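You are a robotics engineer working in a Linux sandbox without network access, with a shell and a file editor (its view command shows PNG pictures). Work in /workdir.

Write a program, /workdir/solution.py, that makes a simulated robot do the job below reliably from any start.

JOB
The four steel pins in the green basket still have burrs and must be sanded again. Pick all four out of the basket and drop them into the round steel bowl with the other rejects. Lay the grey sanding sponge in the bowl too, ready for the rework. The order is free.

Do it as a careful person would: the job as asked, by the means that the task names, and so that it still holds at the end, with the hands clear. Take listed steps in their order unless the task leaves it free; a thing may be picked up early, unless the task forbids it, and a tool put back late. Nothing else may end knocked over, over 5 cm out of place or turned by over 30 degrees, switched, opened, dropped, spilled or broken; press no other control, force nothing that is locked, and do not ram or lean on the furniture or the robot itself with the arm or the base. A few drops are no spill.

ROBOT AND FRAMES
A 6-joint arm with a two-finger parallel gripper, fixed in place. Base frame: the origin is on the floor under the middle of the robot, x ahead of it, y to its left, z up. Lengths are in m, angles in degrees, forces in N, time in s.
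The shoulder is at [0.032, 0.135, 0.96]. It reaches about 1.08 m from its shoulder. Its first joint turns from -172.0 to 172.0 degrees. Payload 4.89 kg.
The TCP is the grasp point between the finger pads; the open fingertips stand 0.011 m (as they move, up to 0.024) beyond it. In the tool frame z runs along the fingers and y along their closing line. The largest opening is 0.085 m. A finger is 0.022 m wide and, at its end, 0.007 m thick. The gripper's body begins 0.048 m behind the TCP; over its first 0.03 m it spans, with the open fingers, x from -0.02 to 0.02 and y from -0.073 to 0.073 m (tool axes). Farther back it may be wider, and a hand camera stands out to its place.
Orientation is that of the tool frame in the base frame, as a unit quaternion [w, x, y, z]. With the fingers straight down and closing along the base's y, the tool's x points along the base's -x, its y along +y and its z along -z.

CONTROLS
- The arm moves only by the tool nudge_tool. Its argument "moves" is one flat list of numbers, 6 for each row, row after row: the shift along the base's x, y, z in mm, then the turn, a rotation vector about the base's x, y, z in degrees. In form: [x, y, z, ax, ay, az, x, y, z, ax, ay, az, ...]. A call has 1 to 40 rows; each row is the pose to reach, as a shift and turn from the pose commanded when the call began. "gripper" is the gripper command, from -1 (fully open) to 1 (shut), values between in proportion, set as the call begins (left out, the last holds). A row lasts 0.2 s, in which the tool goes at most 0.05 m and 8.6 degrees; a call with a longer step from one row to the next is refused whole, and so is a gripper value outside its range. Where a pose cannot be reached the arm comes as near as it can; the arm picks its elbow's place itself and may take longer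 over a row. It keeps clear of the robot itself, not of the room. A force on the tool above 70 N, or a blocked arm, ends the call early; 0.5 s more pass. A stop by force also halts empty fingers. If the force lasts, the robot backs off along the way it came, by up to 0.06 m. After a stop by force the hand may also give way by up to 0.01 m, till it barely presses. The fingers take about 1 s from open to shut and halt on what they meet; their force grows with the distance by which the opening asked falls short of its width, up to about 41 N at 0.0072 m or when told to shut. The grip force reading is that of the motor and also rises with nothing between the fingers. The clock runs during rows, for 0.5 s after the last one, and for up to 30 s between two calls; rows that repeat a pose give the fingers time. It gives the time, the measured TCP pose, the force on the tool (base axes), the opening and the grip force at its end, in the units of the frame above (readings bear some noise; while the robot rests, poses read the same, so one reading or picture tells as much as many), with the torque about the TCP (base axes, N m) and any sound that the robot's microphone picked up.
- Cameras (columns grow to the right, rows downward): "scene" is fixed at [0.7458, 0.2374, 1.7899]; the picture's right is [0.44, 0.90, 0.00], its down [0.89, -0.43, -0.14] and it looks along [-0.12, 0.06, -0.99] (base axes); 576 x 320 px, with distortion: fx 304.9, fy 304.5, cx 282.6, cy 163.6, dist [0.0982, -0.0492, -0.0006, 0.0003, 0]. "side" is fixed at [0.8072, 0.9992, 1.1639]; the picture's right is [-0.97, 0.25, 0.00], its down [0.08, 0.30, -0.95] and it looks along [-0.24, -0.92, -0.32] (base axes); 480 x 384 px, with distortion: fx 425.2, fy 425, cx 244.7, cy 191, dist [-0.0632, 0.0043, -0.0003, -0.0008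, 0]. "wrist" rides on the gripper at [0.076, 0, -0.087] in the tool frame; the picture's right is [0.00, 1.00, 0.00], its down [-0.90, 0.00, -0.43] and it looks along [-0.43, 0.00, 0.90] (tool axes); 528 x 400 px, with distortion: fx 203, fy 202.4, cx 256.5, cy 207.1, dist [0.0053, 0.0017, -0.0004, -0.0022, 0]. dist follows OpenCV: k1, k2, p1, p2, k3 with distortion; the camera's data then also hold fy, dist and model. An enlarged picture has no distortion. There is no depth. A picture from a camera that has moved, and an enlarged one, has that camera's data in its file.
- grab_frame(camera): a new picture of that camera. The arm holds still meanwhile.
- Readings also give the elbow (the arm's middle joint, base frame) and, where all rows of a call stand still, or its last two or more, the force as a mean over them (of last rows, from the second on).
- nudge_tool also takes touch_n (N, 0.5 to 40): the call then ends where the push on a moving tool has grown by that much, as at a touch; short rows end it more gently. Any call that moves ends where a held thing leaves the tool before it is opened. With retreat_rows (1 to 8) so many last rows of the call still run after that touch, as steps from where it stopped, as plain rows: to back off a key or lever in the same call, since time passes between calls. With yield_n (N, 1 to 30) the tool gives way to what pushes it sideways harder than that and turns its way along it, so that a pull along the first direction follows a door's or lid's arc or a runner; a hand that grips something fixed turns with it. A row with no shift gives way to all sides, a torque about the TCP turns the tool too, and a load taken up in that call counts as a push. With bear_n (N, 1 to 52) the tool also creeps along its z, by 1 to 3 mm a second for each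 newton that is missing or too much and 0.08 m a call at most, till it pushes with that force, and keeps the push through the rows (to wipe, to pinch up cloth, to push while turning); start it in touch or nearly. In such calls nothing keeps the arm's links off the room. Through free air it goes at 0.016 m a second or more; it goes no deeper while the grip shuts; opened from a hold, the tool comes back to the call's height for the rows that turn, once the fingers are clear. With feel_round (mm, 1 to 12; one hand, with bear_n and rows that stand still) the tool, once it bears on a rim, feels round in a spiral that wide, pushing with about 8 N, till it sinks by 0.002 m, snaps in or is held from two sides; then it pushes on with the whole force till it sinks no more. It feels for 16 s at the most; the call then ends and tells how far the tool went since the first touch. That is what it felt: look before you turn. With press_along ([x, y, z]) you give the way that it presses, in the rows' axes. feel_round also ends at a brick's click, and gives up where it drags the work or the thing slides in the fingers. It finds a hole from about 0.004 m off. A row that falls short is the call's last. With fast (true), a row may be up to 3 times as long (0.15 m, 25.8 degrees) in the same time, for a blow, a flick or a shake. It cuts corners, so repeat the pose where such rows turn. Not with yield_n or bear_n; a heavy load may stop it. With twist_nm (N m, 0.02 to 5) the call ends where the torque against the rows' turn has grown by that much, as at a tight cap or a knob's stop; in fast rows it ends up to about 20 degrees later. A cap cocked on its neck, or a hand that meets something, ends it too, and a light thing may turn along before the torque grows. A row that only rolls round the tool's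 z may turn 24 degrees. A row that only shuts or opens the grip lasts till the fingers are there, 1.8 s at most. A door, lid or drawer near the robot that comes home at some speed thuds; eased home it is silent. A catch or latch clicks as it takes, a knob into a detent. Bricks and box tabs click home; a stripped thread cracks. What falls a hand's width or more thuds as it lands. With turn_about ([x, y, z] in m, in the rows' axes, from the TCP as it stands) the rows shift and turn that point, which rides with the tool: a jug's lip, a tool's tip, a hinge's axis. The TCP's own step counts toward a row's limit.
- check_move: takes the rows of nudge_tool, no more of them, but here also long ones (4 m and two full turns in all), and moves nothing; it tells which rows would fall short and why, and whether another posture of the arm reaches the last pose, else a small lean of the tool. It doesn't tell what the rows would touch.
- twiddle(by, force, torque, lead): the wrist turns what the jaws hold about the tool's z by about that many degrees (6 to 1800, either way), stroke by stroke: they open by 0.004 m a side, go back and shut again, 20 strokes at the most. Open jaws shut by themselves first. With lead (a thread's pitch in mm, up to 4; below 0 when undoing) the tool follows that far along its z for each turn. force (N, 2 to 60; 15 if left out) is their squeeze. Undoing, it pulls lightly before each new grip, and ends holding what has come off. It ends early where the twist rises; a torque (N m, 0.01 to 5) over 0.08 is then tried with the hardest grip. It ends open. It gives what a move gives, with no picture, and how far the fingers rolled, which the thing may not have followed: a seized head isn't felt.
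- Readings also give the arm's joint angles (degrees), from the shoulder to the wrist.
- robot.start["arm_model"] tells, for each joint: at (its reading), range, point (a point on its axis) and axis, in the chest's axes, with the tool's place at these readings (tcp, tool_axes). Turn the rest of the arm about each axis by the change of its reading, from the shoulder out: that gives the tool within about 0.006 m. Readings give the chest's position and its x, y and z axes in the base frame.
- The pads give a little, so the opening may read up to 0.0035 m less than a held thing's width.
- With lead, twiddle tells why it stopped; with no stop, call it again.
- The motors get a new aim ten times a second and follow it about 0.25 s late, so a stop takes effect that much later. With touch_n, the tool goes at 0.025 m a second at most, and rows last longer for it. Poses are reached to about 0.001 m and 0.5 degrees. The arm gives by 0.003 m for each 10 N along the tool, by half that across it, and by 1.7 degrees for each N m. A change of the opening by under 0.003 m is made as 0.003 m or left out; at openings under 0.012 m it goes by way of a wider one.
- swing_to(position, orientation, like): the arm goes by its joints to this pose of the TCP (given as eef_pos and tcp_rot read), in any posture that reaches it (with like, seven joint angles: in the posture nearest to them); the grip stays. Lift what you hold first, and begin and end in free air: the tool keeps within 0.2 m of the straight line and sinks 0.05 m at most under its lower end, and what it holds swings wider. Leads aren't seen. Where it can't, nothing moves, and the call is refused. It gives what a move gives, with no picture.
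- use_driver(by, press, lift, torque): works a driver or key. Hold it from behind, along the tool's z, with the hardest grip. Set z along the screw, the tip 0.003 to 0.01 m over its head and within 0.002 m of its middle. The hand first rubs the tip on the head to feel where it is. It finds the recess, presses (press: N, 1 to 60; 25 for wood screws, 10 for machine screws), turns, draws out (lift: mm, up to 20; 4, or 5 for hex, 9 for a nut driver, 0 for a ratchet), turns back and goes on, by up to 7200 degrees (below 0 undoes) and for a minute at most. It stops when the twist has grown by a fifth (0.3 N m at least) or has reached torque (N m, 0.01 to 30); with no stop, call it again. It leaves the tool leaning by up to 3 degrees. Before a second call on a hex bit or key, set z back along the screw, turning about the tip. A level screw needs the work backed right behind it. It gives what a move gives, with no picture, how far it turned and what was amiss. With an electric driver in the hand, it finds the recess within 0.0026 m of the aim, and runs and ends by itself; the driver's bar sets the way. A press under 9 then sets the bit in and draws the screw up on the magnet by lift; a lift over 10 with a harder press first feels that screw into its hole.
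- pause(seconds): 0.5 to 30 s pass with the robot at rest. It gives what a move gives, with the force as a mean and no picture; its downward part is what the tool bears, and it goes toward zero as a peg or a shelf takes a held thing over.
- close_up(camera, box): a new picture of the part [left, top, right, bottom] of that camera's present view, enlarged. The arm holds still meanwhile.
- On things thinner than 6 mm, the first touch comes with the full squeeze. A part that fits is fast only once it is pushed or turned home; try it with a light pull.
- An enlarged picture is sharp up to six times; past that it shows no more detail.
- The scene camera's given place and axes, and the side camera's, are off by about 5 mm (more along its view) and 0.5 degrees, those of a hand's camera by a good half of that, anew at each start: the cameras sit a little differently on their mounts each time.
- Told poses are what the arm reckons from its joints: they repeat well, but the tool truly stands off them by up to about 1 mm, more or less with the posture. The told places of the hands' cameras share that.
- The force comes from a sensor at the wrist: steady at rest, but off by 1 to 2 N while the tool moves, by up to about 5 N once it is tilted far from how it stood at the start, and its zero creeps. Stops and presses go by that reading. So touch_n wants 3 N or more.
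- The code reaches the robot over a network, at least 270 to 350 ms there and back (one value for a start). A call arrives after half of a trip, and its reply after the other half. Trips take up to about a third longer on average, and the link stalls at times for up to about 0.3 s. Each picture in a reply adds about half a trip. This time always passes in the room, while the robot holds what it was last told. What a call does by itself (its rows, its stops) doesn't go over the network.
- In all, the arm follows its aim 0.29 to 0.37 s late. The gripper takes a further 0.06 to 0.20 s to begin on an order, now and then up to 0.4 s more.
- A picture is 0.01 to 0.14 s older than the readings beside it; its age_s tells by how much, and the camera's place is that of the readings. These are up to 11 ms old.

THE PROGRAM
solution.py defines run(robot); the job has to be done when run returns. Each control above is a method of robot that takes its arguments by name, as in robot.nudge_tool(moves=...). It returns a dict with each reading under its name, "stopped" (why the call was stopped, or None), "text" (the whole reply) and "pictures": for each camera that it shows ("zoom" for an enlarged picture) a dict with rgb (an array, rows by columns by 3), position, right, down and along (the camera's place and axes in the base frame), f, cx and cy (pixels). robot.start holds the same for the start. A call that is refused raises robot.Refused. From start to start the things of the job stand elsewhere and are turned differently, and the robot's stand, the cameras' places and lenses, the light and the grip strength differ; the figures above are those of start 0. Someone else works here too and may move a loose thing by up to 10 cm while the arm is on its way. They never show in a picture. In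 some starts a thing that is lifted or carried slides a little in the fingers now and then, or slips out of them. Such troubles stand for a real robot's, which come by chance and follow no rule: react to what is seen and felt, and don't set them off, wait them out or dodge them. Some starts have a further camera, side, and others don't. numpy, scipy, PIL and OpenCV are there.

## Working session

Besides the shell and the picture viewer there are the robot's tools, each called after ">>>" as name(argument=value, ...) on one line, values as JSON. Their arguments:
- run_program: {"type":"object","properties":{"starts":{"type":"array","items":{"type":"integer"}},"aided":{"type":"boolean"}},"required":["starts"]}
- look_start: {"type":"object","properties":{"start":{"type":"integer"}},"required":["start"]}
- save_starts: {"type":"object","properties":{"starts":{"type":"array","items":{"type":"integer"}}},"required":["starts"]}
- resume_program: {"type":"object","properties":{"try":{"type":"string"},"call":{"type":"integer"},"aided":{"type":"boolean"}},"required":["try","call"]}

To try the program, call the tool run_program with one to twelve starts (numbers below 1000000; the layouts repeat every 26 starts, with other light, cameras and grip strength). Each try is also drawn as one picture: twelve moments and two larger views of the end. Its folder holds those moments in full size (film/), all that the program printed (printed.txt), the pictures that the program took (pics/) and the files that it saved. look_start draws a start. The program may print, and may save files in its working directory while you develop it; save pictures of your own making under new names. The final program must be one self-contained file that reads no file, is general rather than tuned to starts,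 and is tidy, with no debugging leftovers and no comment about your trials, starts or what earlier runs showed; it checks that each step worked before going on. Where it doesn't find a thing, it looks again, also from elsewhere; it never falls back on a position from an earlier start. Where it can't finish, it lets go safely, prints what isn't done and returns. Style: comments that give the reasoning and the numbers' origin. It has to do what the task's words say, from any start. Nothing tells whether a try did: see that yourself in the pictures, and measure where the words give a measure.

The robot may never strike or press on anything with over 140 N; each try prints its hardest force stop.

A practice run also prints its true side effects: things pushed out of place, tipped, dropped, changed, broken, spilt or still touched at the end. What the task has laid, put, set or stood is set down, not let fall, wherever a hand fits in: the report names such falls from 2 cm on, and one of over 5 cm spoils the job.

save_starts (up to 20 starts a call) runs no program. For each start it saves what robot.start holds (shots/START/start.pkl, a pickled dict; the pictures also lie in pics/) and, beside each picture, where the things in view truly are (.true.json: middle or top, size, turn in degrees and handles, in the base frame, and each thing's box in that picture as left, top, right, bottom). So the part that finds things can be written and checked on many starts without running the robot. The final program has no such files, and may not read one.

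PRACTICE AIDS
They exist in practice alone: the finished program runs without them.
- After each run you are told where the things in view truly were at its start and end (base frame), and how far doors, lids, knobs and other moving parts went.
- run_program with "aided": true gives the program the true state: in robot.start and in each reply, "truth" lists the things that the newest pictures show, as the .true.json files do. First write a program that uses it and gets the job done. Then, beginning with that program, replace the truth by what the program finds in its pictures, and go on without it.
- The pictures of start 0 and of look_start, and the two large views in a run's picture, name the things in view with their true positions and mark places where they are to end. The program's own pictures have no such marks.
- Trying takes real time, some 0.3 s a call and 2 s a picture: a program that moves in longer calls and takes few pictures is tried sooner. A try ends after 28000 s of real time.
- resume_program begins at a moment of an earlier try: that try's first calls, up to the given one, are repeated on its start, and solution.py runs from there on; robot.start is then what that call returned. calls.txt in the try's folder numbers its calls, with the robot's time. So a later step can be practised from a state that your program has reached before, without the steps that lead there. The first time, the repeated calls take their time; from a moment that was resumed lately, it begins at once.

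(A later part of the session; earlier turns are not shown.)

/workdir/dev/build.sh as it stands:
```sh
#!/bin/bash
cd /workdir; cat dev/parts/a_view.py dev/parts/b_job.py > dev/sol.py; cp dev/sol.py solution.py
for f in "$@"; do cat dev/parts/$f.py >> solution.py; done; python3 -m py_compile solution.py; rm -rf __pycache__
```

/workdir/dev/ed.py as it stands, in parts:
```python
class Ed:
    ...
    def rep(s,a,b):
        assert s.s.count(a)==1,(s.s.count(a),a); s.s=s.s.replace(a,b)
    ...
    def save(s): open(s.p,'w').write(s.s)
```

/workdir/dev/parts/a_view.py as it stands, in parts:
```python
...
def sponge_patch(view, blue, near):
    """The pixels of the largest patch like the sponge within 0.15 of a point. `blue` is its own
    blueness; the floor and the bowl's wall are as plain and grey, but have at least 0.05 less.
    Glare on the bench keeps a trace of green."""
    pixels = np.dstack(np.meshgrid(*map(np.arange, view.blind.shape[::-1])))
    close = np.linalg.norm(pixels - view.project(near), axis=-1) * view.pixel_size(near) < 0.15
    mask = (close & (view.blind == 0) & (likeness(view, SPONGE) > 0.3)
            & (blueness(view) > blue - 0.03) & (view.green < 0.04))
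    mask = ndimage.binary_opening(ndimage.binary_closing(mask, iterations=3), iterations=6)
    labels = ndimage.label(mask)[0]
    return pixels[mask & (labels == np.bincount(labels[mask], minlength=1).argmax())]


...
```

```bash
cd /workdir && sed -n 480,800p dev/parts/b_job.py
```

```text
        about too and look the same, so each view is taken again from its pose and compared."""
        z = self.bench + PIN_AXIS
        strays, at = [], None
        for middle, pose, before in self.watch:
            if at is None or apart(pose.xyz, at.xyz) > 0.01:
                self.travel(pose)
                at, whole = pose, self.arm.picture()
            view = self.arm.close_up(whole, circle(middle, 0.12, self.bench))
            for pin in find_pins(view, middle, 0.14, self.bench):
                xy = grid(pin.xy, 0.03, PIN_CELL)
                along, across = pin_coordinates(xy, pin.xy, pin.yaw)
                core = (along < 0.014) & (across < 0.002)
                steel, seen = steel_map(before, xy, z)
                gain = (steel_map(view, xy, z)[0] - steel)[core].mean()
                on_red = before.sample(before.green, at_height(xy, z))[0][core].mean() < RED
                if seen[core].all() and gain > 0.4:
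                    strays += self.place_stray(pin._replace(score=pin.score * gain), view, on_red)
        return sorted(strays, key=lambda pin: -pin.score)[:1]

    def place_stray(self, pin, view, on_red):
        """Follow the line of sight to what the pin lies on: a list of it, empty if that is the bowl."""
        def lifted(height):
            xy = view.along_ray(pin.xy, self.bench + PIN_AXIS, self.bench + PIN_AXIS + height)
            return pin._replace(xy=xy, floor=self.bench + height)

        if outside_by(self.things[BOWL], lifted(BOWL.height).xy) < 0:
            return []
        on_rim = lifted(max(height for _, height in WALLS[BASKET]))
        if outside_by(self.things[BASKET], on_rim.xy) < 0:
            return [on_rim]
        return [lifted(RAIL_HEIGHT) if on_red else pin]

    def plan_pin_grasp(self, pins):
        """Look closely at the pin that lies freest, and choose how to take it."""
        walls = wall_points(self.things[BASKET])

        def ease(pin):
            others = pin_points([p for p in pins if p is not pin])
            upright = [g for g in pin_grasps(pin) if g.cost < 0.001]
            near = walls[np.linalg.norm(walls[:, :2] - pin.xy, axis=1) < 0.1]
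            return best_grasp(upright, np.concatenate([near, others]))[0]

        wanted = max(pins, key=ease)
        z = wanted.floor + PIN_AXIS
        self.hover(at_height(wanted.xy, z), NEAR, wanted.yaw)
        whole = self.arm.picture()
        view = self.arm.close_up(whole, circle(wanted.xy, 0.055, z))
        pins = [pin for pin in find_pins(view, wanted.xy, 0.05, wanted.floor) if pin.score > 0.4]
        pin = min(pins, key=lambda p: apart(p.xy, wanted.xy), default=None)
        if pin is None or apart(pin.xy, wanted.xy) > 0.008:
            raise Setback("the pin is no longer where it was seen")
        obstacles = np.concatenate([self.obstacles(whole, pin.xy, pin.floor),
                                    pin_points([p for p in pins if p is not pin])])
        grasp = best_grasp(pin_grasps(pin), obstacles, self.can_grasp_at)[1]
        if grasp is None:
            raise OutOfReach("the pin is out of the arm's reach")
        return grasp

    def take_pin(self, grasp):
        # The pads must reach under the shank's middle, so they feel for the floor. Until it has
        # been felt once, its height is known to 20 mm; after that, a stop 3.5 mm high is a
        # finger on something else.
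        doubt = 0.0035 if self.bench_felt else 0.02
        self.approach(grasp)
        touched = self.arm.feel(advanced(grasp.pose, doubt), 2 * doubt + 0.004)
        error = self.arm.pose.xyz[2] - grasp.pose.xyz[2]
        if error > doubt:
            raise Setback("a finger met something above the pin")
        lift = 0.0008 * touched + tip_reach(grasp.width) - tip_reach(grasp.opening)
        self.arm.move(self.arm.pose._replace(xyz=self.arm.pose.xyz + (0, 0, lift)))
        self.arm.grip(grasp.width - 0.0075)     # the least shortfall that gives the full force
        # The pads give by up to 3.5 mm; with the head between them they stay 4.5 mm wider.
        if not -0.004 < self.arm.opening - grasp.width < 0.005:
            self.arm.grip(grasp.opening)
            raise Setback("the fingers didn't close on one pin")
        self.taken_at = grasp._replace(pose=self.arm.pose)
        if touched and not self.bench_felt:
            self.learn_height(error)

    def approach(self, grasp):
        self.travel(backed_to(grasp.pose, self.bench + TRAVEL))
        if abs(self.arm.opening - grasp.opening) > 0.002:
            self.arm.grip(grasp.opening)

    def over_bowl(self, yaw=None):
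        xy = self.things[BOWL].xy
        return Pose(at_height(xy, self.bench + TRAVEL), bearing(xy) if yaw is None else yaw, UPRIGHT)

    def carry_to_bowl(self, yaw=None):
        """Go over the bowl and see, past what is held, that its rim is still there."""
        for _ in range(4):
            self.travel(self.over_bowl(yaw))
            if self.still_there(BOWL, 0.005):
                return
            self.locate(BOWL)
        raise Setback("the bowl isn't where it was seen")

    def bowl_changed(self):
        """Whether the bowl's floor looks different from the last time, seen from the same pose."""
        self.travel(self.over_bowl())
        xy, z = self.things[BOWL].xy, self.bench + FLOOR + PIN_AXIS
        view = self.arm.close_up(self.arm.picture(), circle(xy, 0.055, z))
        before, self.bowl_before = self.bowl_before, (view, xy)
        if before is None:
            return False
        cells = grid((0, 0), 0.05, 0.001)
        (new, seen), (old, seen_too) = (v.sample(cv2.GaussianBlur(v.light, (0, 0), 2), at_height(cells + at, z))
                                        for v, at in (self.bowl_before, before))
        inside = seen & seen_too & (np.linalg.norm(cells, axis=-1) < 0.05)
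        change = (new - old)[inside]
        # A pin covers about 200 mm2, a quarter of which changes clearly on any ground.
        return bool((np.abs(change - np.median(change)) > 0.25).sum() > 50)

    def drop_pin(self):
        try:
            self.carry_to_bowl()
            # With the fingertips 2 cm over the bowl's floor they clear two layers of pins, and
            # the pin is far too low to bounce out.
            low = backed_to(self.arm.pose, self.bench + FLOOR + 0.02 + tip_reach(self.arm.opening))
            self.arm.feel(low, 0)
            if self.arm.pose.xyz[2] - low.xyz[2] > 0.015:
                raise Setback("the hand met something over the bowl")
            if self.arm.opening < self.taken_at.width / 2:
                raise Slip("the fingers are empty")
        except Slip:
            self.let_go()
            self.pins_fell_in += self.bowl_changed()
            raise
        self.arm.grip(max(self.taken_at.opening, SLIM))
        self.taken_at = None
        if not self.bowl_changed():
            raise Setback("no new pin shows in the bowl")
        self.pins_in += 1

    def move_pins(self):
        self.locate(BASKET)
        self.watch = list(self.bench_views())
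        self.bowl_changed()
        empty_looks = 0
        for _ in range(4 * PIN_COUNT):
            try:
                pins = self.pins_in_basket()
                if not pins and self.pins_in < PIN_COUNT:
                    pins = self.stray_pins()
                if pins:
                    self.take_pin(self.plan_pin_grasp(pins))
                    self.drop_pin()
                elif self.pins_in + self.pins_fell_in >= PIN_COUNT or empty_looks:
                    return
                else:
                    empty_looks += 1
            except Setback as setback:
                print(f"pin: {setback}")
                self.let_go()

    # ---- sponge ----

    def sight_fallen_sponge(self, xy):
        """Look from several sides for the sponge near xy; returns whether it is there."""
        near = at_height(xy, self.bench)
        views = []
        for offset in np.array([(0, -0.1), (-0.04, 0), (0, 0.1), (0.05, 0)]) @ level_frame(bearing(xy)):
            self.hover(near + at_height(offset, 0), FAR)
            views.append(self.arm.close_up(self.arm.picture(), circle(xy, 0.15, self.bench + 0.03)))
        sponge = find_fallen_sponge(views, self.sponge_blue, near)
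        self.things[SPONGE] = sponge or self.things[SPONGE]
        return sponge is not None

    def sponge_lies_in_bowl(self):
        if self.sponge_blue is None or not (self.sight(SPONGE, self.things[SPONGE].xy)
                                            or self.sight_fallen_sponge(self.things[SPONGE].xy)):
            self.locate(SPONGE)
        sponge, bowl = self.things[SPONGE], self.things[BOWL]
        if apart(sponge.xy, bowl.xy) < 0.1:
            bowl = find(self.arm.picture(), BOWL, bowl.xy, STRAY, bowl.z) or bowl
        # Farther off the middle, or higher, it would be hanging on the rim.
        return apart(sponge.xy, bowl.xy) < 0.022 and sponge.z < bowl.z + 0.008

    def draw_sponge_clear(self, obstacles):
        """Press the fingertips on the sponge and draw it 4 cm away from what is nearest to it."""
        sponge = self.things[SPONGE]
        away = heading(bearing(sponge.xy - min(obstacles[:, :2], key=lambda xy: apart(xy, sponge.xy))))
        pressed = Pose(at_height(sponge.xy + 0.01 * away, sponge.z - 0.015 + tip_reach(SLIM)),
                       nearest_turn(sponge.yaw, bearing(sponge.xy)), UPRIGHT)
        self.approach(Grasp(0, pressed, SLIM, 0))
        self.arm.feel(pressed, 0)
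        self.arm.move(self.arm.pose._replace(xyz=self.arm.pose.xyz + at_height(0.04 * away, 0)), 0.01)

    def take_sponge(self):
        """Returns the sponge's middle in the tool frame."""
        sponge, view = self.things[SPONGE], self.arm.picture()
        if self.sponge_blue is None:
            face = at_height(grid(sponge.xy, 0.02, 0.002), sponge.z)
            self.sponge_blue, self.sponge_place = np.median(view.sample(blueness(view), face)[0]), sponge
        obstacles = self.obstacles(view, sponge.xy, self.bench)
        grasp = best_grasp(sponge_grasps(sponge), obstacles, self.can_grasp_at)[1]
        if grasp is None:
            raise OutOfReach("the sponge is out of the arm's reach")
        if gap(grasp, obstacles) < 0 and outside_by(self.things[BOWL], sponge.xy) > 0:
            self.draw_sponge_clear(obstacles)
            raise Setback("there was no room for a finger beside the sponge")
        self.approach(grasp)
        # 8 mm is the play between it and the open fingers.
        if sponge.lean == UPRIGHT and not self.still_there(SPONGE, 0.008):
            raise Setback("the sponge is no longer where it was seen")
        self.arm.feel(grasp.pose, 0)
        top = attitude(self.arm.pose).inv().apply(at_height(sponge.xy, sponge.z) - self.arm.pose.xyz)
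        if tip_reach(grasp.width) - top[2] < 0.006:     # less of the pads wouldn't hold it
            raise Setback("a finger met something beside the sponge")
        self.arm.grip(SQUEEZE * grasp.width)
        if self.arm.reading["gripper_force"] < 1.5:
            self.arm.grip(grasp.opening)
            raise Setback("the fingers closed on nothing")
        self.taken_at = grasp._replace(pose=self.arm.pose)
        return top + (0, 0, sponge.shape.height / 2)

    def set_sponge_down(self, middle, place, hand, opening):
        """Lower the held sponge by feel, its middle toward `place`, the hand turned as in `hand`."""
        low = hand._replace(xyz=place - attitude(hand).apply(middle))
        self.arm.go(low._replace(xyz=at_height(low.xyz[:2], self.arm.pose.xyz[2])), 0.03)
        # In the bowl its corners meet the wall, or its underside the pins, about 2 cm early.
        self.arm.feel(low, 0.04)
        if self.arm.pose.xyz[2] - low.xyz[2] > 0.045:
            raise Setback("the sponge met something on its way down")
        self.arm.grip(opening)
        self.taken_at = None

    def tip_sponge_flat(self, middle):
        """A sponge held on edge goes back to its first place, leant past the 20 degrees at which
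        it tips over."""
        first, here = self.sponge_place, self.arm.pose
        # It hangs up to its full length under the hand, and has to pass over the bowl's rim.
        over = self.bench + TRAVEL + 2 * SPONGE.half_length - SPONGE.height
        self.arm.go(here._replace(xyz=at_height(here.xyz[:2], over)), 0.025)
        hand = Pose(None, nearest_turn(first.yaw, bearing(first.xy)), UPRIGHT)
        down = nearest_turn(hand.yaw + 90, bearing(first.xy))
        place = at_height(first.xy + 0.014 * heading(down), self.bench + 0.025)
        self.set_sponge_down(middle, place, hand._replace(lean=lean_toward(down, 35)), WIDEST)

    def lay_sponge(self, middle):
        self.arm.load = middle + list(itertools.product((-0.056, 0.056), (-0.038, 0.038), (-0.016, 0.016)))
        self.carry_to_bowl(self.arm.pose.yaw)
        place = at_height(self.things[BOWL].xy, self.bench + FLOOR + SPONGE.height / 2)
        self.set_sponge_down(middle, place, self.arm.pose, 0.078)   # wider wouldn't fit in the bowl

    def move_sponge(self):
        for attempts_left in range(6, -1, -1):
            middle = None
            try:
                self.sponge_in = self.sponge_lies_in_bowl()
                if self.sponge_in or not attempts_left:
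                    return
                middle = self.take_sponge()
                if self.things[SPONGE].shape == SPONGE:
                    self.lay_sponge(middle)
                else:
                    self.tip_sponge_flat(middle)
            except Setback as setback:
                print(f"sponge: {setback}")
                self.let_go()
                self.rise()
                self.arm.grip(WIDEST)       # or it might stay jammed askew between the fingers
            if middle is not None:      # laid, put back or lost, it is now about under the hand
                self.things[SPONGE] = self.things[SPONGE]._replace(xy=self.arm.pose.xyz[:2])

    # ---- the whole ----

    def holding(self):
        return (self.taken_at is not None and self.arm.opening > 0.003
                and self.arm.reading["gripper_force"] > 1.5)

    def let_go(self):
        """Empty the hand: what it still holds goes back, by feel, to where it was taken."""
        if self.taken_at is None:
            return
        grasp = self.taken_at
        self.arm.pause(1.5)     # lets a fallen thing come to rest, and the fingers close up
        if self.holding():
            with contextlib.suppress(Setback):      # failing that, it is set down right here
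                self.travel(backed_to(grasp.pose, self.bench + TRAVEL))
            with contextlib.suppress(Setback):
                self.arm.feel(backed_to(self.arm.pose, grasp.pose.xyz[2]))
        self.arm.grip(max(grasp.opening, SLIM))
        self.taken_at = None

    def prepare(self):
        self.first_look()
        self.arm.grip(SLIM)
        self.calibrate()

    def withdraw(self):
        self.let_go()
        self.rise()
        here = self.arm.pose
        self.arm.move(Pose(at_height(0.6 * heading(bearing(here.xyz)), self.bench + 0.3),
                           here.yaw, UPRIGHT))


def run(robot):
    job = Job(robot)
    try:
        job.prepare()
        job.move_pins()
        job.move_sponge()
    except (Setback, robot.Refused) as reason:
        print(f"giving up: {reason}")
    try:
        job.withdraw()
    except (Setback, robot.Refused) as reason:
        print(f"withdrawing: {reason}")
    missing = PIN_COUNT - job.pins_in - job.pins_fell_in
    if missing > 0:
        print(f"not done: {missing} of the {PIN_COUNT} pins didn't reach the bowl")
    if not job.sponge_in:
        print("not done: the sponge isn't in the bowl")
    if missing <= 0 and job.sponge_in:
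        print("done: the pins and the sponge are in the bowl")
```

```bash
cd /workdir && cat dev/ed.py dev/sum.sh dev/ssum.sh dev/mkinj.py dev/parts/zz_inj.py dev/parts/z_log.py; ls; ls runs 2>/dev/null | tail -5
```

```text
class Ed:
    def __init__(s,p): s.p='/workdir/dev/parts/'+p; s.s=open(s.p).read()
    def rep(s,a,b):
        assert s.s.count(a)==1,(s.s.count(a),a); s.s=s.s.replace(a,b)
    def between(s,a,b,new):
        i=s.s.index(a); j=s.s.index(b,i); s.s=s.s[:i]+new+s.s[j:]
    def save(s): open(s.p,'w').write(s.s)
#!/bin/bash
cd /workdir; for r in runs/$1*; do echo -n "$r: "; grep -E "PRINT|calibrate|learn_h|INJ" $r/notes.txt | tr '\n' ';' | sed -E 's/np.float64//g; s/PRINT//g; s/array//g; s/([0-9]\.[0-9]{4})[0-9]+/\1/g; s/bowl change/bc/g; s/  +/ /g; s/done: the pins and the sponge are in the bowl/OK/'; echo; done
#!/bin/bash
cd /workdir; for r in runs/$1*; do echo "== $r"; sed -n '/INJ drop/,$p' $r/notes.txt | grep -E "PRINT|fallen|best_grasp \(|lies_in|still_there F|find \('sponge', \(" | sed -E 's/np.float64//g; s/array//g; s/([0-9]\.[0-9]{3})[0-9]+/\1/g; s/[()]//g; s/  +/ /g' | cut -c1-150 | head -${2:-14}; done
# usage: mkinj.py "start:scenario-expression" ...   -> dev/parts/zz_inj.py
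import sys,pickle
tab={}
for a in sys.argv[1:]:
    s,e=a.split(':',1); d=pickle.load(open(f'/workdir/shots/{s}/start.pkl','rb'))
    tab[tuple(round(float(x),3) for x in d['pictures']['scene']['position'])]=e
open('/workdir/dev/parts/zz_inj.py','w').write(open('/workdir/dev/inj_body.py').read()+f'\n_TAB={tab!r}\n')

# ===== dev fault injection =====
JOB = None
_ji = Job.__init__
def _ji2(s, robot):
    global JOB
    _ji(s, robot); JOB = s
Job.__init__ = _ji2
def slip(kind, nth, share, dz=0.0):
    """drop the nth carried pin / sponge at that share of the way"""
    mv = Arm.move; count = [0]
    def move(s, goal, step=0.04, **o):
        g = JOB and JOB.taken_at
        if g and (g.width > 0.05) == (kind == 'sponge') and apart(goal.xyz, s.pose.xyz) > 0.1:
            count[0] += 1
            if count[0] == nth:
                p = between(s.pose, goal, share); p.xyz[2] += dz
                mv(s, p, step); note('INJ drop at', s.pose.xyz)
                s.reading = s.robot.nudge_tool(moves=[0.]*6, gripper=-1 if kind == 'sponge' else 0.5)
                s.reading = s.robot.nudge_tool(moves=[0.]*6, gripper=1 - 2*0.052/WIDEST if kind == 'sponge' else 1)
                raise Slip('injected')
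        return mv(s, goal, step, **o)
    Arm.move = move
def stale(method, nth, shape, d):
    """before the nth call of a method, make the stored place wrong by d"""
    f = getattr(Job, method); count = [0]
    def g(s, *a, **k):
        count[0] += 1
        if count[0] == nth:
            note('INJ stale', shape.name, d); s.things[shape] = s.things[shape]._replace(xy=s.things[shape].xy + d)
        return f(s, *a, **k)
    setattr(Job, method, g)
def blind_scene():
    Job.first_look = lambda s: None
def one_pin():
    global PIN_COUNT
    def f(s):
        s.locate(BASKET); s.bowl_changed(); s.take_pin(s.plan_pin_grasp(s.pins_in_basket())); s.drop_pin()
    Job.move_pins = f; PIN_COUNT = 1
PRE = []
def _truth(robot):
    r = robot.grab_frame(camera='scene'); T = {}
    for t in robot.start['truth'] + r['truth']: T.setdefault(t['name'], {})[tuple(t['centre'][:2])] = t
    return {k: list(v.values()) for k, v in T.items()}
OFFS = [((-51, 275), 53), ((-51, 307), 76), ((-92, 333), 30), ((-77, 358), 133)]
def _bowl(robot): return np.array([t for t in robot.start['truth'] if t['name'] == 'steel bowl'][0]['centre'][:2])
def _fly(a, xy, yaw, z):
    if a.pose.xyz[2] < 0.89: a.go(a.pose._replace(xyz=at_height(a.pose.xyz[:2], 0.9)))
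    a.go(Pose(at_height(xy, 0.9), yaw, UPRIGHT)); a.feel(Pose(at_height(xy, z), yaw, UPRIGHT), 0)
def put_pin(k, uv, yaw, z=0.812, bench=False):
    """move pin k to uv (mm, basket frame: long, short), turned to yaw off the long axis"""
    def f(robot, a):
        b = _bowl(robot); xy = b + np.array(OFFS[k][0]) / 1000; y = nearest_turn(OFFS[k][1], bearing(xy))
        a.grip(SLIM); _fly(a, xy, y, 0.8085); a.grip(0)
        to = b + (-0.07, 0.32) + np.array(uv) / 1000 @ level_frame(39)
        _fly(a, to, nearest_turn(39 + yaw, bearing(to)), z); a.grip(0.014); note('INJ pin', k, 'to', to, a.pose.xyz)
        a.go(a.pose._replace(xyz=at_height(a.pose.xyz[:2], 0.92)))
    PRE.append(f)
def put_sponge(d, turn):
    def f(robot, a):
        xy = _bowl(robot) + (0.178, -0.15); a.grip(WIDEST); _fly(a, xy, 73, 0.808); a.grip(0.052)
        _fly(a, xy + d, 73 + turn, 0.811); a.grip(0.075); note('INJ sponge to', xy + d)
        a.go(a.pose._replace(xyz=at_height(a.pose.xyz[:2], 0.92)))
    PRE.append(f)
def put_rim(shape, side, d):
    """take basket or bowl by the rim on that side, and shift it by d"""
    def f(robot, a):
        c = _bowl(robot) + ((0, 0) if shape is BOWL else (-0.07, 0.32))
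        r = 0.069 if shape is BOWL else (0.107 if (side - 39) % 180 else 0.169)
        xy = c + r * heading(side); y = nearest_turn(side + 90, bearing(xy)); z = 0.78 + shape.height + 0.008
        a.grip(0.04); _fly(a, xy, y, z); a.grip(0)
        try: a.move(a.pose._replace(xyz=a.pose.xyz + (*d, 0.002)), 0.01)
        except Slip: note('INJ slipped')
        a.grip(0.04); note('INJ', shape.name, 'to', a.pose.xyz[:2] - r * heading(side))
        a.go(a.pose._replace(xyz=at_height(a.pose.xyz[:2], 0.92)))
    PRE.append(f)
def SETUP(spy):
    e = _TAB[tuple(round(float(x), 3) for x in spy.start['pictures']['scene']['position'])]
    note('INJ', e); _b.print('INJECTED:', e); eval(e)
    if PRE:
        a = Arm(spy); home = a.pose
        for f in PRE: f(spy, a)
        a.go(home); spy.start = dict(spy.start); spy.start.update({k: v for k, v in a.reading.items() if k != 'pictures'})

_TAB={(0.582, 0.256, 1.804): "one_pin(),slip('sponge',1,0.58)", (0.899, 0.35, 1.788): "one_pin(),slip('sponge',1,0.56)", (0.624, 0.442, 1.8): "one_pin(),slip('sponge',1,0.66)", (0.971, 0.401, 1.76): "one_pin(),slip('sponge',1,0.79)"}


# ===== dev logging =====
import pickle as _pk, builtins as _b, time as _t
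_F = open('notes.txt', 'w'); _LOG = []
def note(*a): _F.write(' '.join(map(str, a)) + '\n'); _F.flush()
def print(*a):
    note('PRINT', *a)
    if not str(a[0]).startswith(('bowl change', 'sponge ')) and a[0] != 'sponge': _b.print(*a)
np.set_printoptions(precision=4, suppress=True, linewidth=200)
class Spy:
    def __init__(s, r): s.r = r; s.start = r.start; s.Refused = r.Refused; s.n = 0; s.hook = None
    def __getattr__(s, k):
        f = getattr(s.r, k)
        def call(**kw):
            r = s.hook(s, k, kw) if s.hook else None
            if r is None: r = f(**kw)
            s.n += 1
            if k == 'nudge_tool':
                note(s.n, r['clock'], len(kw['moves']) // 6, {a: b for a, b in kw.items() if a != 'moves'}, r['eef_pos'], r['wrist_force'], r['opening'], r['gripper_force'], (r['stopped'] or '')[:70], [l for l in r['text'].split('\n') if 'ound' in l and 'allow' not in l or 'heard' in l])
            return r
        return call
def _wrap(cls, name, show):
    f = getattr(cls, name) if cls else globals()[name]
    def g(*a, **k):
        r = f(*a, **k); note('  ', name, show(a, r)); return r
    setattr(cls, name, g) if cls else globals().__setitem__(name, g)
_wrap(None, 'find', lambda a, r: (a[1].name, r and (r.xy, round(r.yaw), round(r.z, 4), round(r.support, 2))))
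_wrap(None, 'find_pins', lambda a, r: ' '.join(f'{p.xy}{p.yaw:.0f}/{p.score:.2f}' for p in r[:4]) + f' n={len(r)}')
_wrap(None, 'find_fallen_sponge', lambda a, r: (a[1], a[2], _pk.dump(([v.__dict__ for v in a[0]], a[1], a[2]), open(f'fallen{len(_LOG)}.pkl', 'wb')), r) and r and (r.shape.height, r.xy, round(r.yaw), round(r.z, 4), round(r.support, 2), np.round(r.lean)))
_wrap(Job, 'stray_pins', lambda a, r: r)
_wrap(Job, 'still_there', lambda a, r: r)
_wrap(Job, 'sponge_lies_in_bowl', lambda a, r: (r, a[0].things[SPONGE][1:]))
_wrap(None, 'best_grasp', lambda a, r: len(a) > 2 and r[1] and (round(r[0], 4), round(r[1].cost, 4), r[1].pose.xyz, round(r[1].pose.yaw), np.array(r[1].pose.lean), r[1].opening))
_wrap(Job, 'calibrate', lambda a, r: (a[0].arm.camera_shift, a[0].bench, a[0].things[BOWL].xy))
_wrap(Job, 'learn_height', lambda a, r: (a[1], a[0].bench))
_hv = Arm.hand_view
def _hv2(s, pic):
    v = _hv(s, pic)
    _LOG.append(dict(n=s.robot.n, pic={k: x for k, x in pic.items() if k != 'rgb'}, png=cv2.imencode('.png', pic['rgb'])[1], pos=v.pos.copy(), cast=v.cast, blind=cv2.imencode('.png', v.blind)[1], pose=tuple(s.pose), opening=s.opening))
    return v
Arm.hand_view = _hv2
_run = run
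SETUP = None
def run(robot):
    spy = Spy(robot); t0 = _t.process_time()
    try:
        if SETUP: SETUP(spy)
        _run(spy)
    finally:
        note('CPU', _t.process_time() - t0); _pk.dump(_LOG, open('log.pkl', 'wb'))
dev
pics
runs
shots
solution.py
start0
019_start19
020_start10
020_start20
020_start21
020_start22
```

```bash
cd /workdir && cp dev/parts/a_view.py dev/a_view_v3.py && cp dev/parts/b_job.py dev/b_job_v3.py && cd dev && python3 - <<'E'
from ed import Ed
e=Ed('a_view.py')
e.rep('''    mask = ndimage.binary_opening(ndimage.binary_closing(mask, iterations=3), iterations=6)
''','''    # Drop specks, bridge the edges between its faces, and cut off thin things that touch it.
    mask = ndimage.binary_closing(ndimage.binary_opening(mask), iterations=5)
    mask = ndimage.binary_opening(mask, iterations=6)
''')
e.save()
E
cd /workdir && python3 dev/mkinj.py "22:one_pin(),slip('sponge',1,0.79)" "9:one_pin(),slip('sponge',1,0.82)" "14:one_pin(),slip('sponge',1,0.76)" "29:one_pin(),slip('sponge',1,0.45)" && dev/build.sh z_log zz_inj && echo built
```

```text
built
```

>>> run_program(starts=[22,9,14,29], aided=true)

```text
start 22: the program ran to its end; ended at 208 s after 131 calls; force stops 0; side effects: none; picture: runs/021_start22/film.png
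truly, at the start (base frame, m): finished pin middle [0.71, 0.554, 0.787], turned 53.0 degrees; steel bowl middle [0.76, 0.279, 0.809], turned -45.0 degrees; finished pin middle [0.71, 0.586, 0.787], turned -104.0 degrees; finished pin middle [0.668, 0.612, 0.787], turned 30.0 degrees; finished pin middle [0.683, 0.637, 0.787], turned -47.0 degrees; sanding sponge middle [0.938, 0.129, 0.793]; rejected pin middle [0.748, 0.271, 0.788], turned -37.0 degrees; rejected pin middle [0.761, 0.278, 0.788], turned 140.0 degrees
truly, at the end (base frame, m): finished pin middle [0.71, 0.554, 0.787], turned 53.0 degrees; steel bowl middle [0.76, 0.279, 0.809], turned -45.0 degrees; finished pin middle [0.748, 0.284, 0.794], turned -141.0 degrees; finished pin middle [0.668, 0.612, 0.787], turned 30.0 degrees; finished pin middle [0.683, 0.637, 0.787], turned -47.0 degrees; sanding sponge middle [0.761, 0.28, 0.813]; rough pin middle [0.842, 0.312, 0.784], turned -111.0 degrees; rough pin middle [0.878, 0.255, 0.784], turned 107.0 degrees; rough pin middle [0.894, 0.248, 0.788], turned -108.0 degrees
truly, parts that move: on-off key slides from 0 (shut) to 2 (open) mm: -0 at the start, -0 to -0 on the way, -0 at the end
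INJECTED: one_pin(),slip('sponge',1,0.79)
sponge: injected
done: the pins and the sponge are in the bowl

start 9: the program ran to its end; ended at 131 s after 88 calls; force stops 0; side effects: none; picture: runs/021_start9/film.png
truly, at the start (base frame, m): finished pin middle [0.674, 0.519, 0.787], turned 53.0 degrees; steel bowl middle [0.725, 0.244, 0.809], turned -45.0 degrees; finished pin middle [0.674, 0.551, 0.787], turned -104.0 degrees; finished pin middle [0.633, 0.576, 0.787], turned 30.0 degrees; finished pin middle [0.648, 0.602, 0.787], turned -47.0 degrees; sanding sponge middle [0.903, 0.094, 0.793]; rejected pin middle [0.713, 0.236, 0.788], turned -37.0 degrees
truly, at the end (base frame, m): finished pin middle [0.674, 0.519, 0.787], turned 53.0 degrees; steel bowl middle [0.725, 0.244, 0.809], turned -45.0 degrees; finished pin middle [0.721, 0.257, 0.795], turned -136.0 degrees; finished pin middle [0.633, 0.576, 0.787], turned 30.0 degrees; finished pin middle [0.648, 0.602, 0.787], turned -47.0 degrees; sanding sponge middle [0.734, 0.231, 0.823]; rough pin middle [0.806, 0.277, 0.784], turned -111.0 degrees; rough pin middle [0.843, 0.22, 0.784], turned 107.0 degrees; rough pin middle [0.859, 0.213, 0.788], turned -108.0 degrees; rough pin middle [0.868, 0.206, 0.784], turned -101.0 degrees; rough pin middle [0.87, 0.229, 0.784], turned 13.0 degrees; rough pin middle [0.865, 0.249, 0.784], turned 36.0 degrees; rough pin middle [0.858, 0.276, 0.784], turned 81.0 degrees; rough pin middle [0.882, 0.234, 0.795], turned -120.0 degrees; rough pin middle [0.874, 0.261, 0.793], turned 75.0 degrees; rough pin middle [0.884, 0.22, 0.787], turned 65.0 degrees
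truly, parts that move: on-off key slides from 0 (shut) to 2 (open) mm: -0 at the start, -0 to -0 on the way, -0 at the end
INJECTED: one_pin(),slip('sponge',1,0.82)
sponge: injected
done: the pins and the sponge are in the bowl

start 14: the program ran to its end; ended at 221 s after 129 calls; force stops 0; side effects: none; picture: runs/021_start14/film.png
truly, at the start (base frame, m): finished pin middle [0.674, 0.519, 0.787], turned 53.0 degrees; steel bowl middle [0.725, 0.244, 0.809], turned -45.0 degrees; finished pin middle [0.674, 0.55, 0.787], turned -104.0 degrees; finished pin middle [0.633, 0.576, 0.787], turned 30.0 degrees; finished pin middle [0.648, 0.601, 0.787], turned -47.0 degrees; sanding sponge middle [0.903, 0.094, 0.793]; on-off key middle [0.297, 0.677, 0.817], slid to -0.0 (shut 0.0, open 0.002); tare key middle [0.267, 0.698, 0.817], slid to -0.0 (shut 0.0, open 0.002); green basket middle [0.655, 0.564, 0.817], turned -51.0 degrees; parts scale middle [0.286, 0.763, 0.802], turned -35.0 degrees
truly, at the end (base frame, m): finished pin middle [0.674, 0.519, 0.787], turned 53.0 degrees; steel bowl middle [0.725, 0.244, 0.809], turned -45.0 degrees; finished pin middle [0.714, 0.251, 0.794], turned -163.0 degrees; finished pin middle [0.633, 0.576, 0.787], turned 30.0 degrees; finished pin middle [0.648, 0.601, 0.787], turned -47.0 degrees; sanding sponge middle [0.726, 0.244, 0.813]; rough pin middle [0.806, 0.276, 0.784], turned -111.0 degrees; rough pin middle [0.843, 0.22, 0.784], turned 107.0 degrees; rough pin middle [0.859, 0.212, 0.788], turned -108.0 degrees; rough pin middle [0.868, 0.206, 0.784], turned -101.0 degrees; rough pin middle [0.865, 0.249, 0.784], turned 36.0 degrees; rough pin middle [0.859, 0.276, 0.784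], turned 81.0 degrees; rough pin middle [0.87, 0.228, 0.784], turned 13.0 degrees; rough pin middle [0.874, 0.261, 0.793], turned 75.0 degrees; rough pin middle [0.882, 0.233, 0.795], turned -120.0 degrees; rough pin middle [0.877, 0.246, 0.784], turned 45.0 degrees
truly, parts that move: on-off key slides from 0 (shut) to 2 (open) mm: -0 at the start, -0 to -0 on the way, -0 at the end; tare key slides from 0 (shut) to 2 (open) mm: -0 at the start, -0 to -0 on the way, -0 at the end
INJECTED: one_pin(),slip('sponge',1,0.76)
sponge: injected
done: the pins and the sponge are in the bowl

start 29: the program ran to its end; ended at 156 s after 98 calls; force stops 0; side effects: none; picture: runs/021_start29/film.png
truly, at the start (base frame, m): finished pin middle [0.71, 0.554, 0.787], turned 53.0 degrees; steel bowl middle [0.76, 0.279, 0.809], turned -45.0 degrees; finished pin middle [0.71, 0.586, 0.787], turned -104.0 degrees; finished pin middle [0.668, 0.612, 0.787], turned 30.0 degrees; finished pin middle [0.683, 0.637, 0.787], turned -47.0 degrees; sanding sponge middle [0.938, 0.129, 0.793]
truly, at the end (base frame, m): finished pin middle [0.71, 0.554, 0.787], turned 53.0 degrees; steel bowl middle [0.76, 0.279, 0.809], turned -45.0 degrees; finished pin middle [0.76, 0.29, 0.794], turned -162.0 degrees; finished pin middle [0.668, 0.612, 0.787], turned 30.0 degrees; finished pin middle [0.683, 0.637, 0.787], turned -47.0 degrees; sanding sponge middle [0.761, 0.282, 0.813]; rough pin middle [0.842, 0.312, 0.784], turned -111.0 degrees; rough pin middle [0.879, 0.256, 0.784], turned 108.0 degrees; rough pin middle [0.894, 0.247, 0.788], turned -108.0 degrees
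truly, parts that move: on-off key slides from 0 (shut) to 2 (open) mm: -0 at the start, -0 to -0 on the way, -0 at the end
INJECTED: one_pin(),slip('sponge',1,0.45)
sponge: injected
done: the pins and the sponge are in the bowl
```

View /workdir/runs/021_start9/film.png

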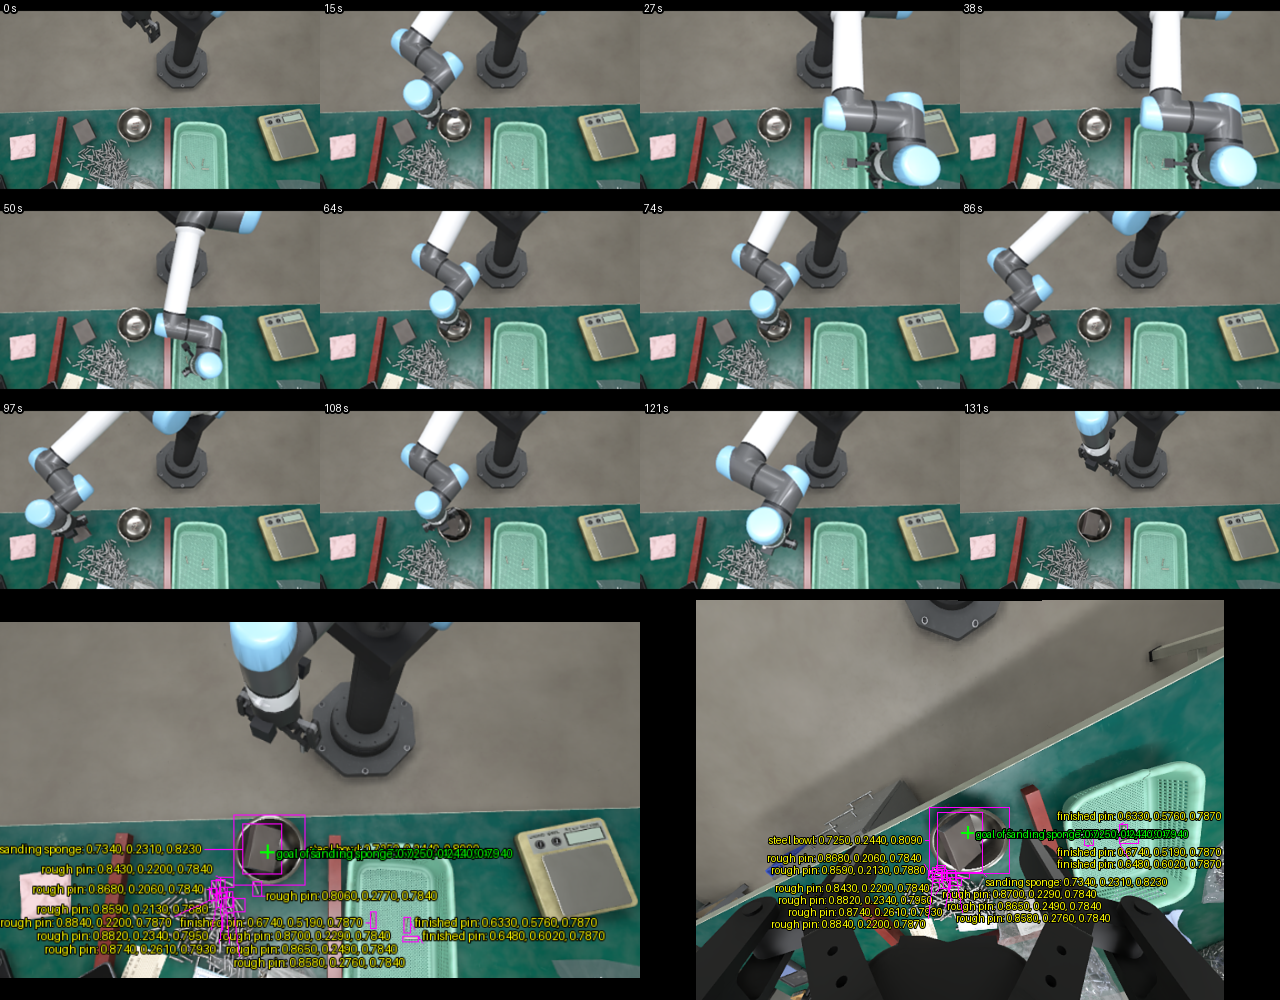

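```bash
cd /workdir && dev/ssum.sh 021 20; awk 'length>100{print FILENAME":"FNR": "length}' dev/parts/a_view.py dev/parts/b_job.py
```

```text
== runs/021_start14
PRINT sponge: injected
 find_fallen_sponge 0.068, [0.766, 0.235], 59, 0.865, 0.88, [-13., 34.]
 sponge_lies_in_bowl False, [0.766, 0.235], 59.367, 0.865, 0.881, -13.327, 34.041
 best_grasp 0.001, 0.001, [0.767 , 0.235, 0.866], 59, [-9.173, 22.200], 0.042
 find 'sponge', [0.886, 0.089], 67, 0.804, 1.0
 sponge_lies_in_bowl False, [0.886, 0.089], 66.875, 0.805, 1.0, 0.0, 0.0
 best_grasp 0.003, 0.0, [0.886, 0.089, 0.807], 67, [0., 0.], 0.085
 find 'sponge', [0.725, 0.243], 68, 0.823, 0.98
 sponge_lies_in_bowl np.True_, [0.725, 0.244], 68.128, 0.825, 1.0, 0.0, 0.0
PRINT done: the pins and the sponge are in the bowl
== runs/021_start22
PRINT sponge: injected
 find_fallen_sponge 0.068, [0.784, 0.274], 54, 0.862, 0.85, [-9., 15.]
 sponge_lies_in_bowl False, [0.784, 0.274], 54.347, 0.862, 0.854, -9.237, 15.314
 best_grasp 0.003, 0.0, [0.785 , 0.274, 0.864], 54, [-9.237, 15.314], 0.042
 find 'sponge', [0.928, 0.131], 73, 0.805, 0.87
 sponge_lies_in_bowl False, [0.928 , 0.131], 72.837, 0.807, 1.0, 0.0, 0.0
 best_grasp 0.003, 0.0, [0.928 , 0.131, 0.809 ], 73, [0., 0.], 0.085
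 find 'sponge', [0.760, 0.280], 72, 0.824, 0.98
 sponge_lies_in_bowl np.True_, [0.760, 0.280], 71.502, 0.826, 1.0, 0.0, 0.0
PRINT done: the pins and the sponge are in the bowl
== runs/021_start29
PRINT sponge: injected
 find 'sponge', [0.861, 0.198], 71, 0.808, 0.94
 sponge_lies_in_bowl False, [0.861, 0.198], 71.169, 0.809, 0.891, 0.0, 0.0
 best_grasp 0.000, 0.002, [0.856, 0.184, 0.811], 71, [0., 0.], 0.078
 find 'sponge', [0.760, 0.282], 72, 0.825, 0.91
 sponge_lies_in_bowl np.True_, [0.760, 0.282], 71.976, 0.826, 0.875, 0.0, 0.0
PRINT done: the pins and the sponge are in the bowl
== runs/021_start9
PRINT sponge: injected
 find_fallen_sponge 0.025, [0.729 , 0.237], 35, 0.832, 0.9, [-35., -25.]
 sponge_lies_in_bowl np.True_, [0.729 , 0.237], 34.742, 0.832, 0.895, -35.233, -25.150
PRINT done: the pins and the sponge are in the bowl
dev/parts/a_view.py:88: 103
dev/parts/a_view.py:260: 103
dev/parts/a_view.py:414: 101
dev/parts/b_job.py:75: 101
dev/parts/b_job.py:91: 103
dev/parts/b_job.py:99: 105
dev/parts/b_job.py:144: 104
dev/parts/b_job.py:152: 102
dev/parts/b_job.py:153: 103
dev/parts/b_job.py:248: 102
dev/parts/b_job.py:267: 103
dev/parts/b_job.py:283: 104
dev/parts/b_job.py:404: 102
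dev/parts/b_job.py:429: 102
dev/parts/b_job.py:454: 101
dev/parts/b_job.py:476: 103
dev/parts/b_job.py:500: 104
dev/parts/b_job.py:566: 101
dev/parts/b_job.py:586: 112
dev/parts/b_job.py:641: 104
dev/parts/b_job.py:661: 103
dev/parts/b_job.py:666: 102
dev/parts/b_job.py:673: 105
dev/parts/b_job.py:686: 101
dev/parts/b_job.py:697: 101
dev/parts/b_job.py:720: 107
```

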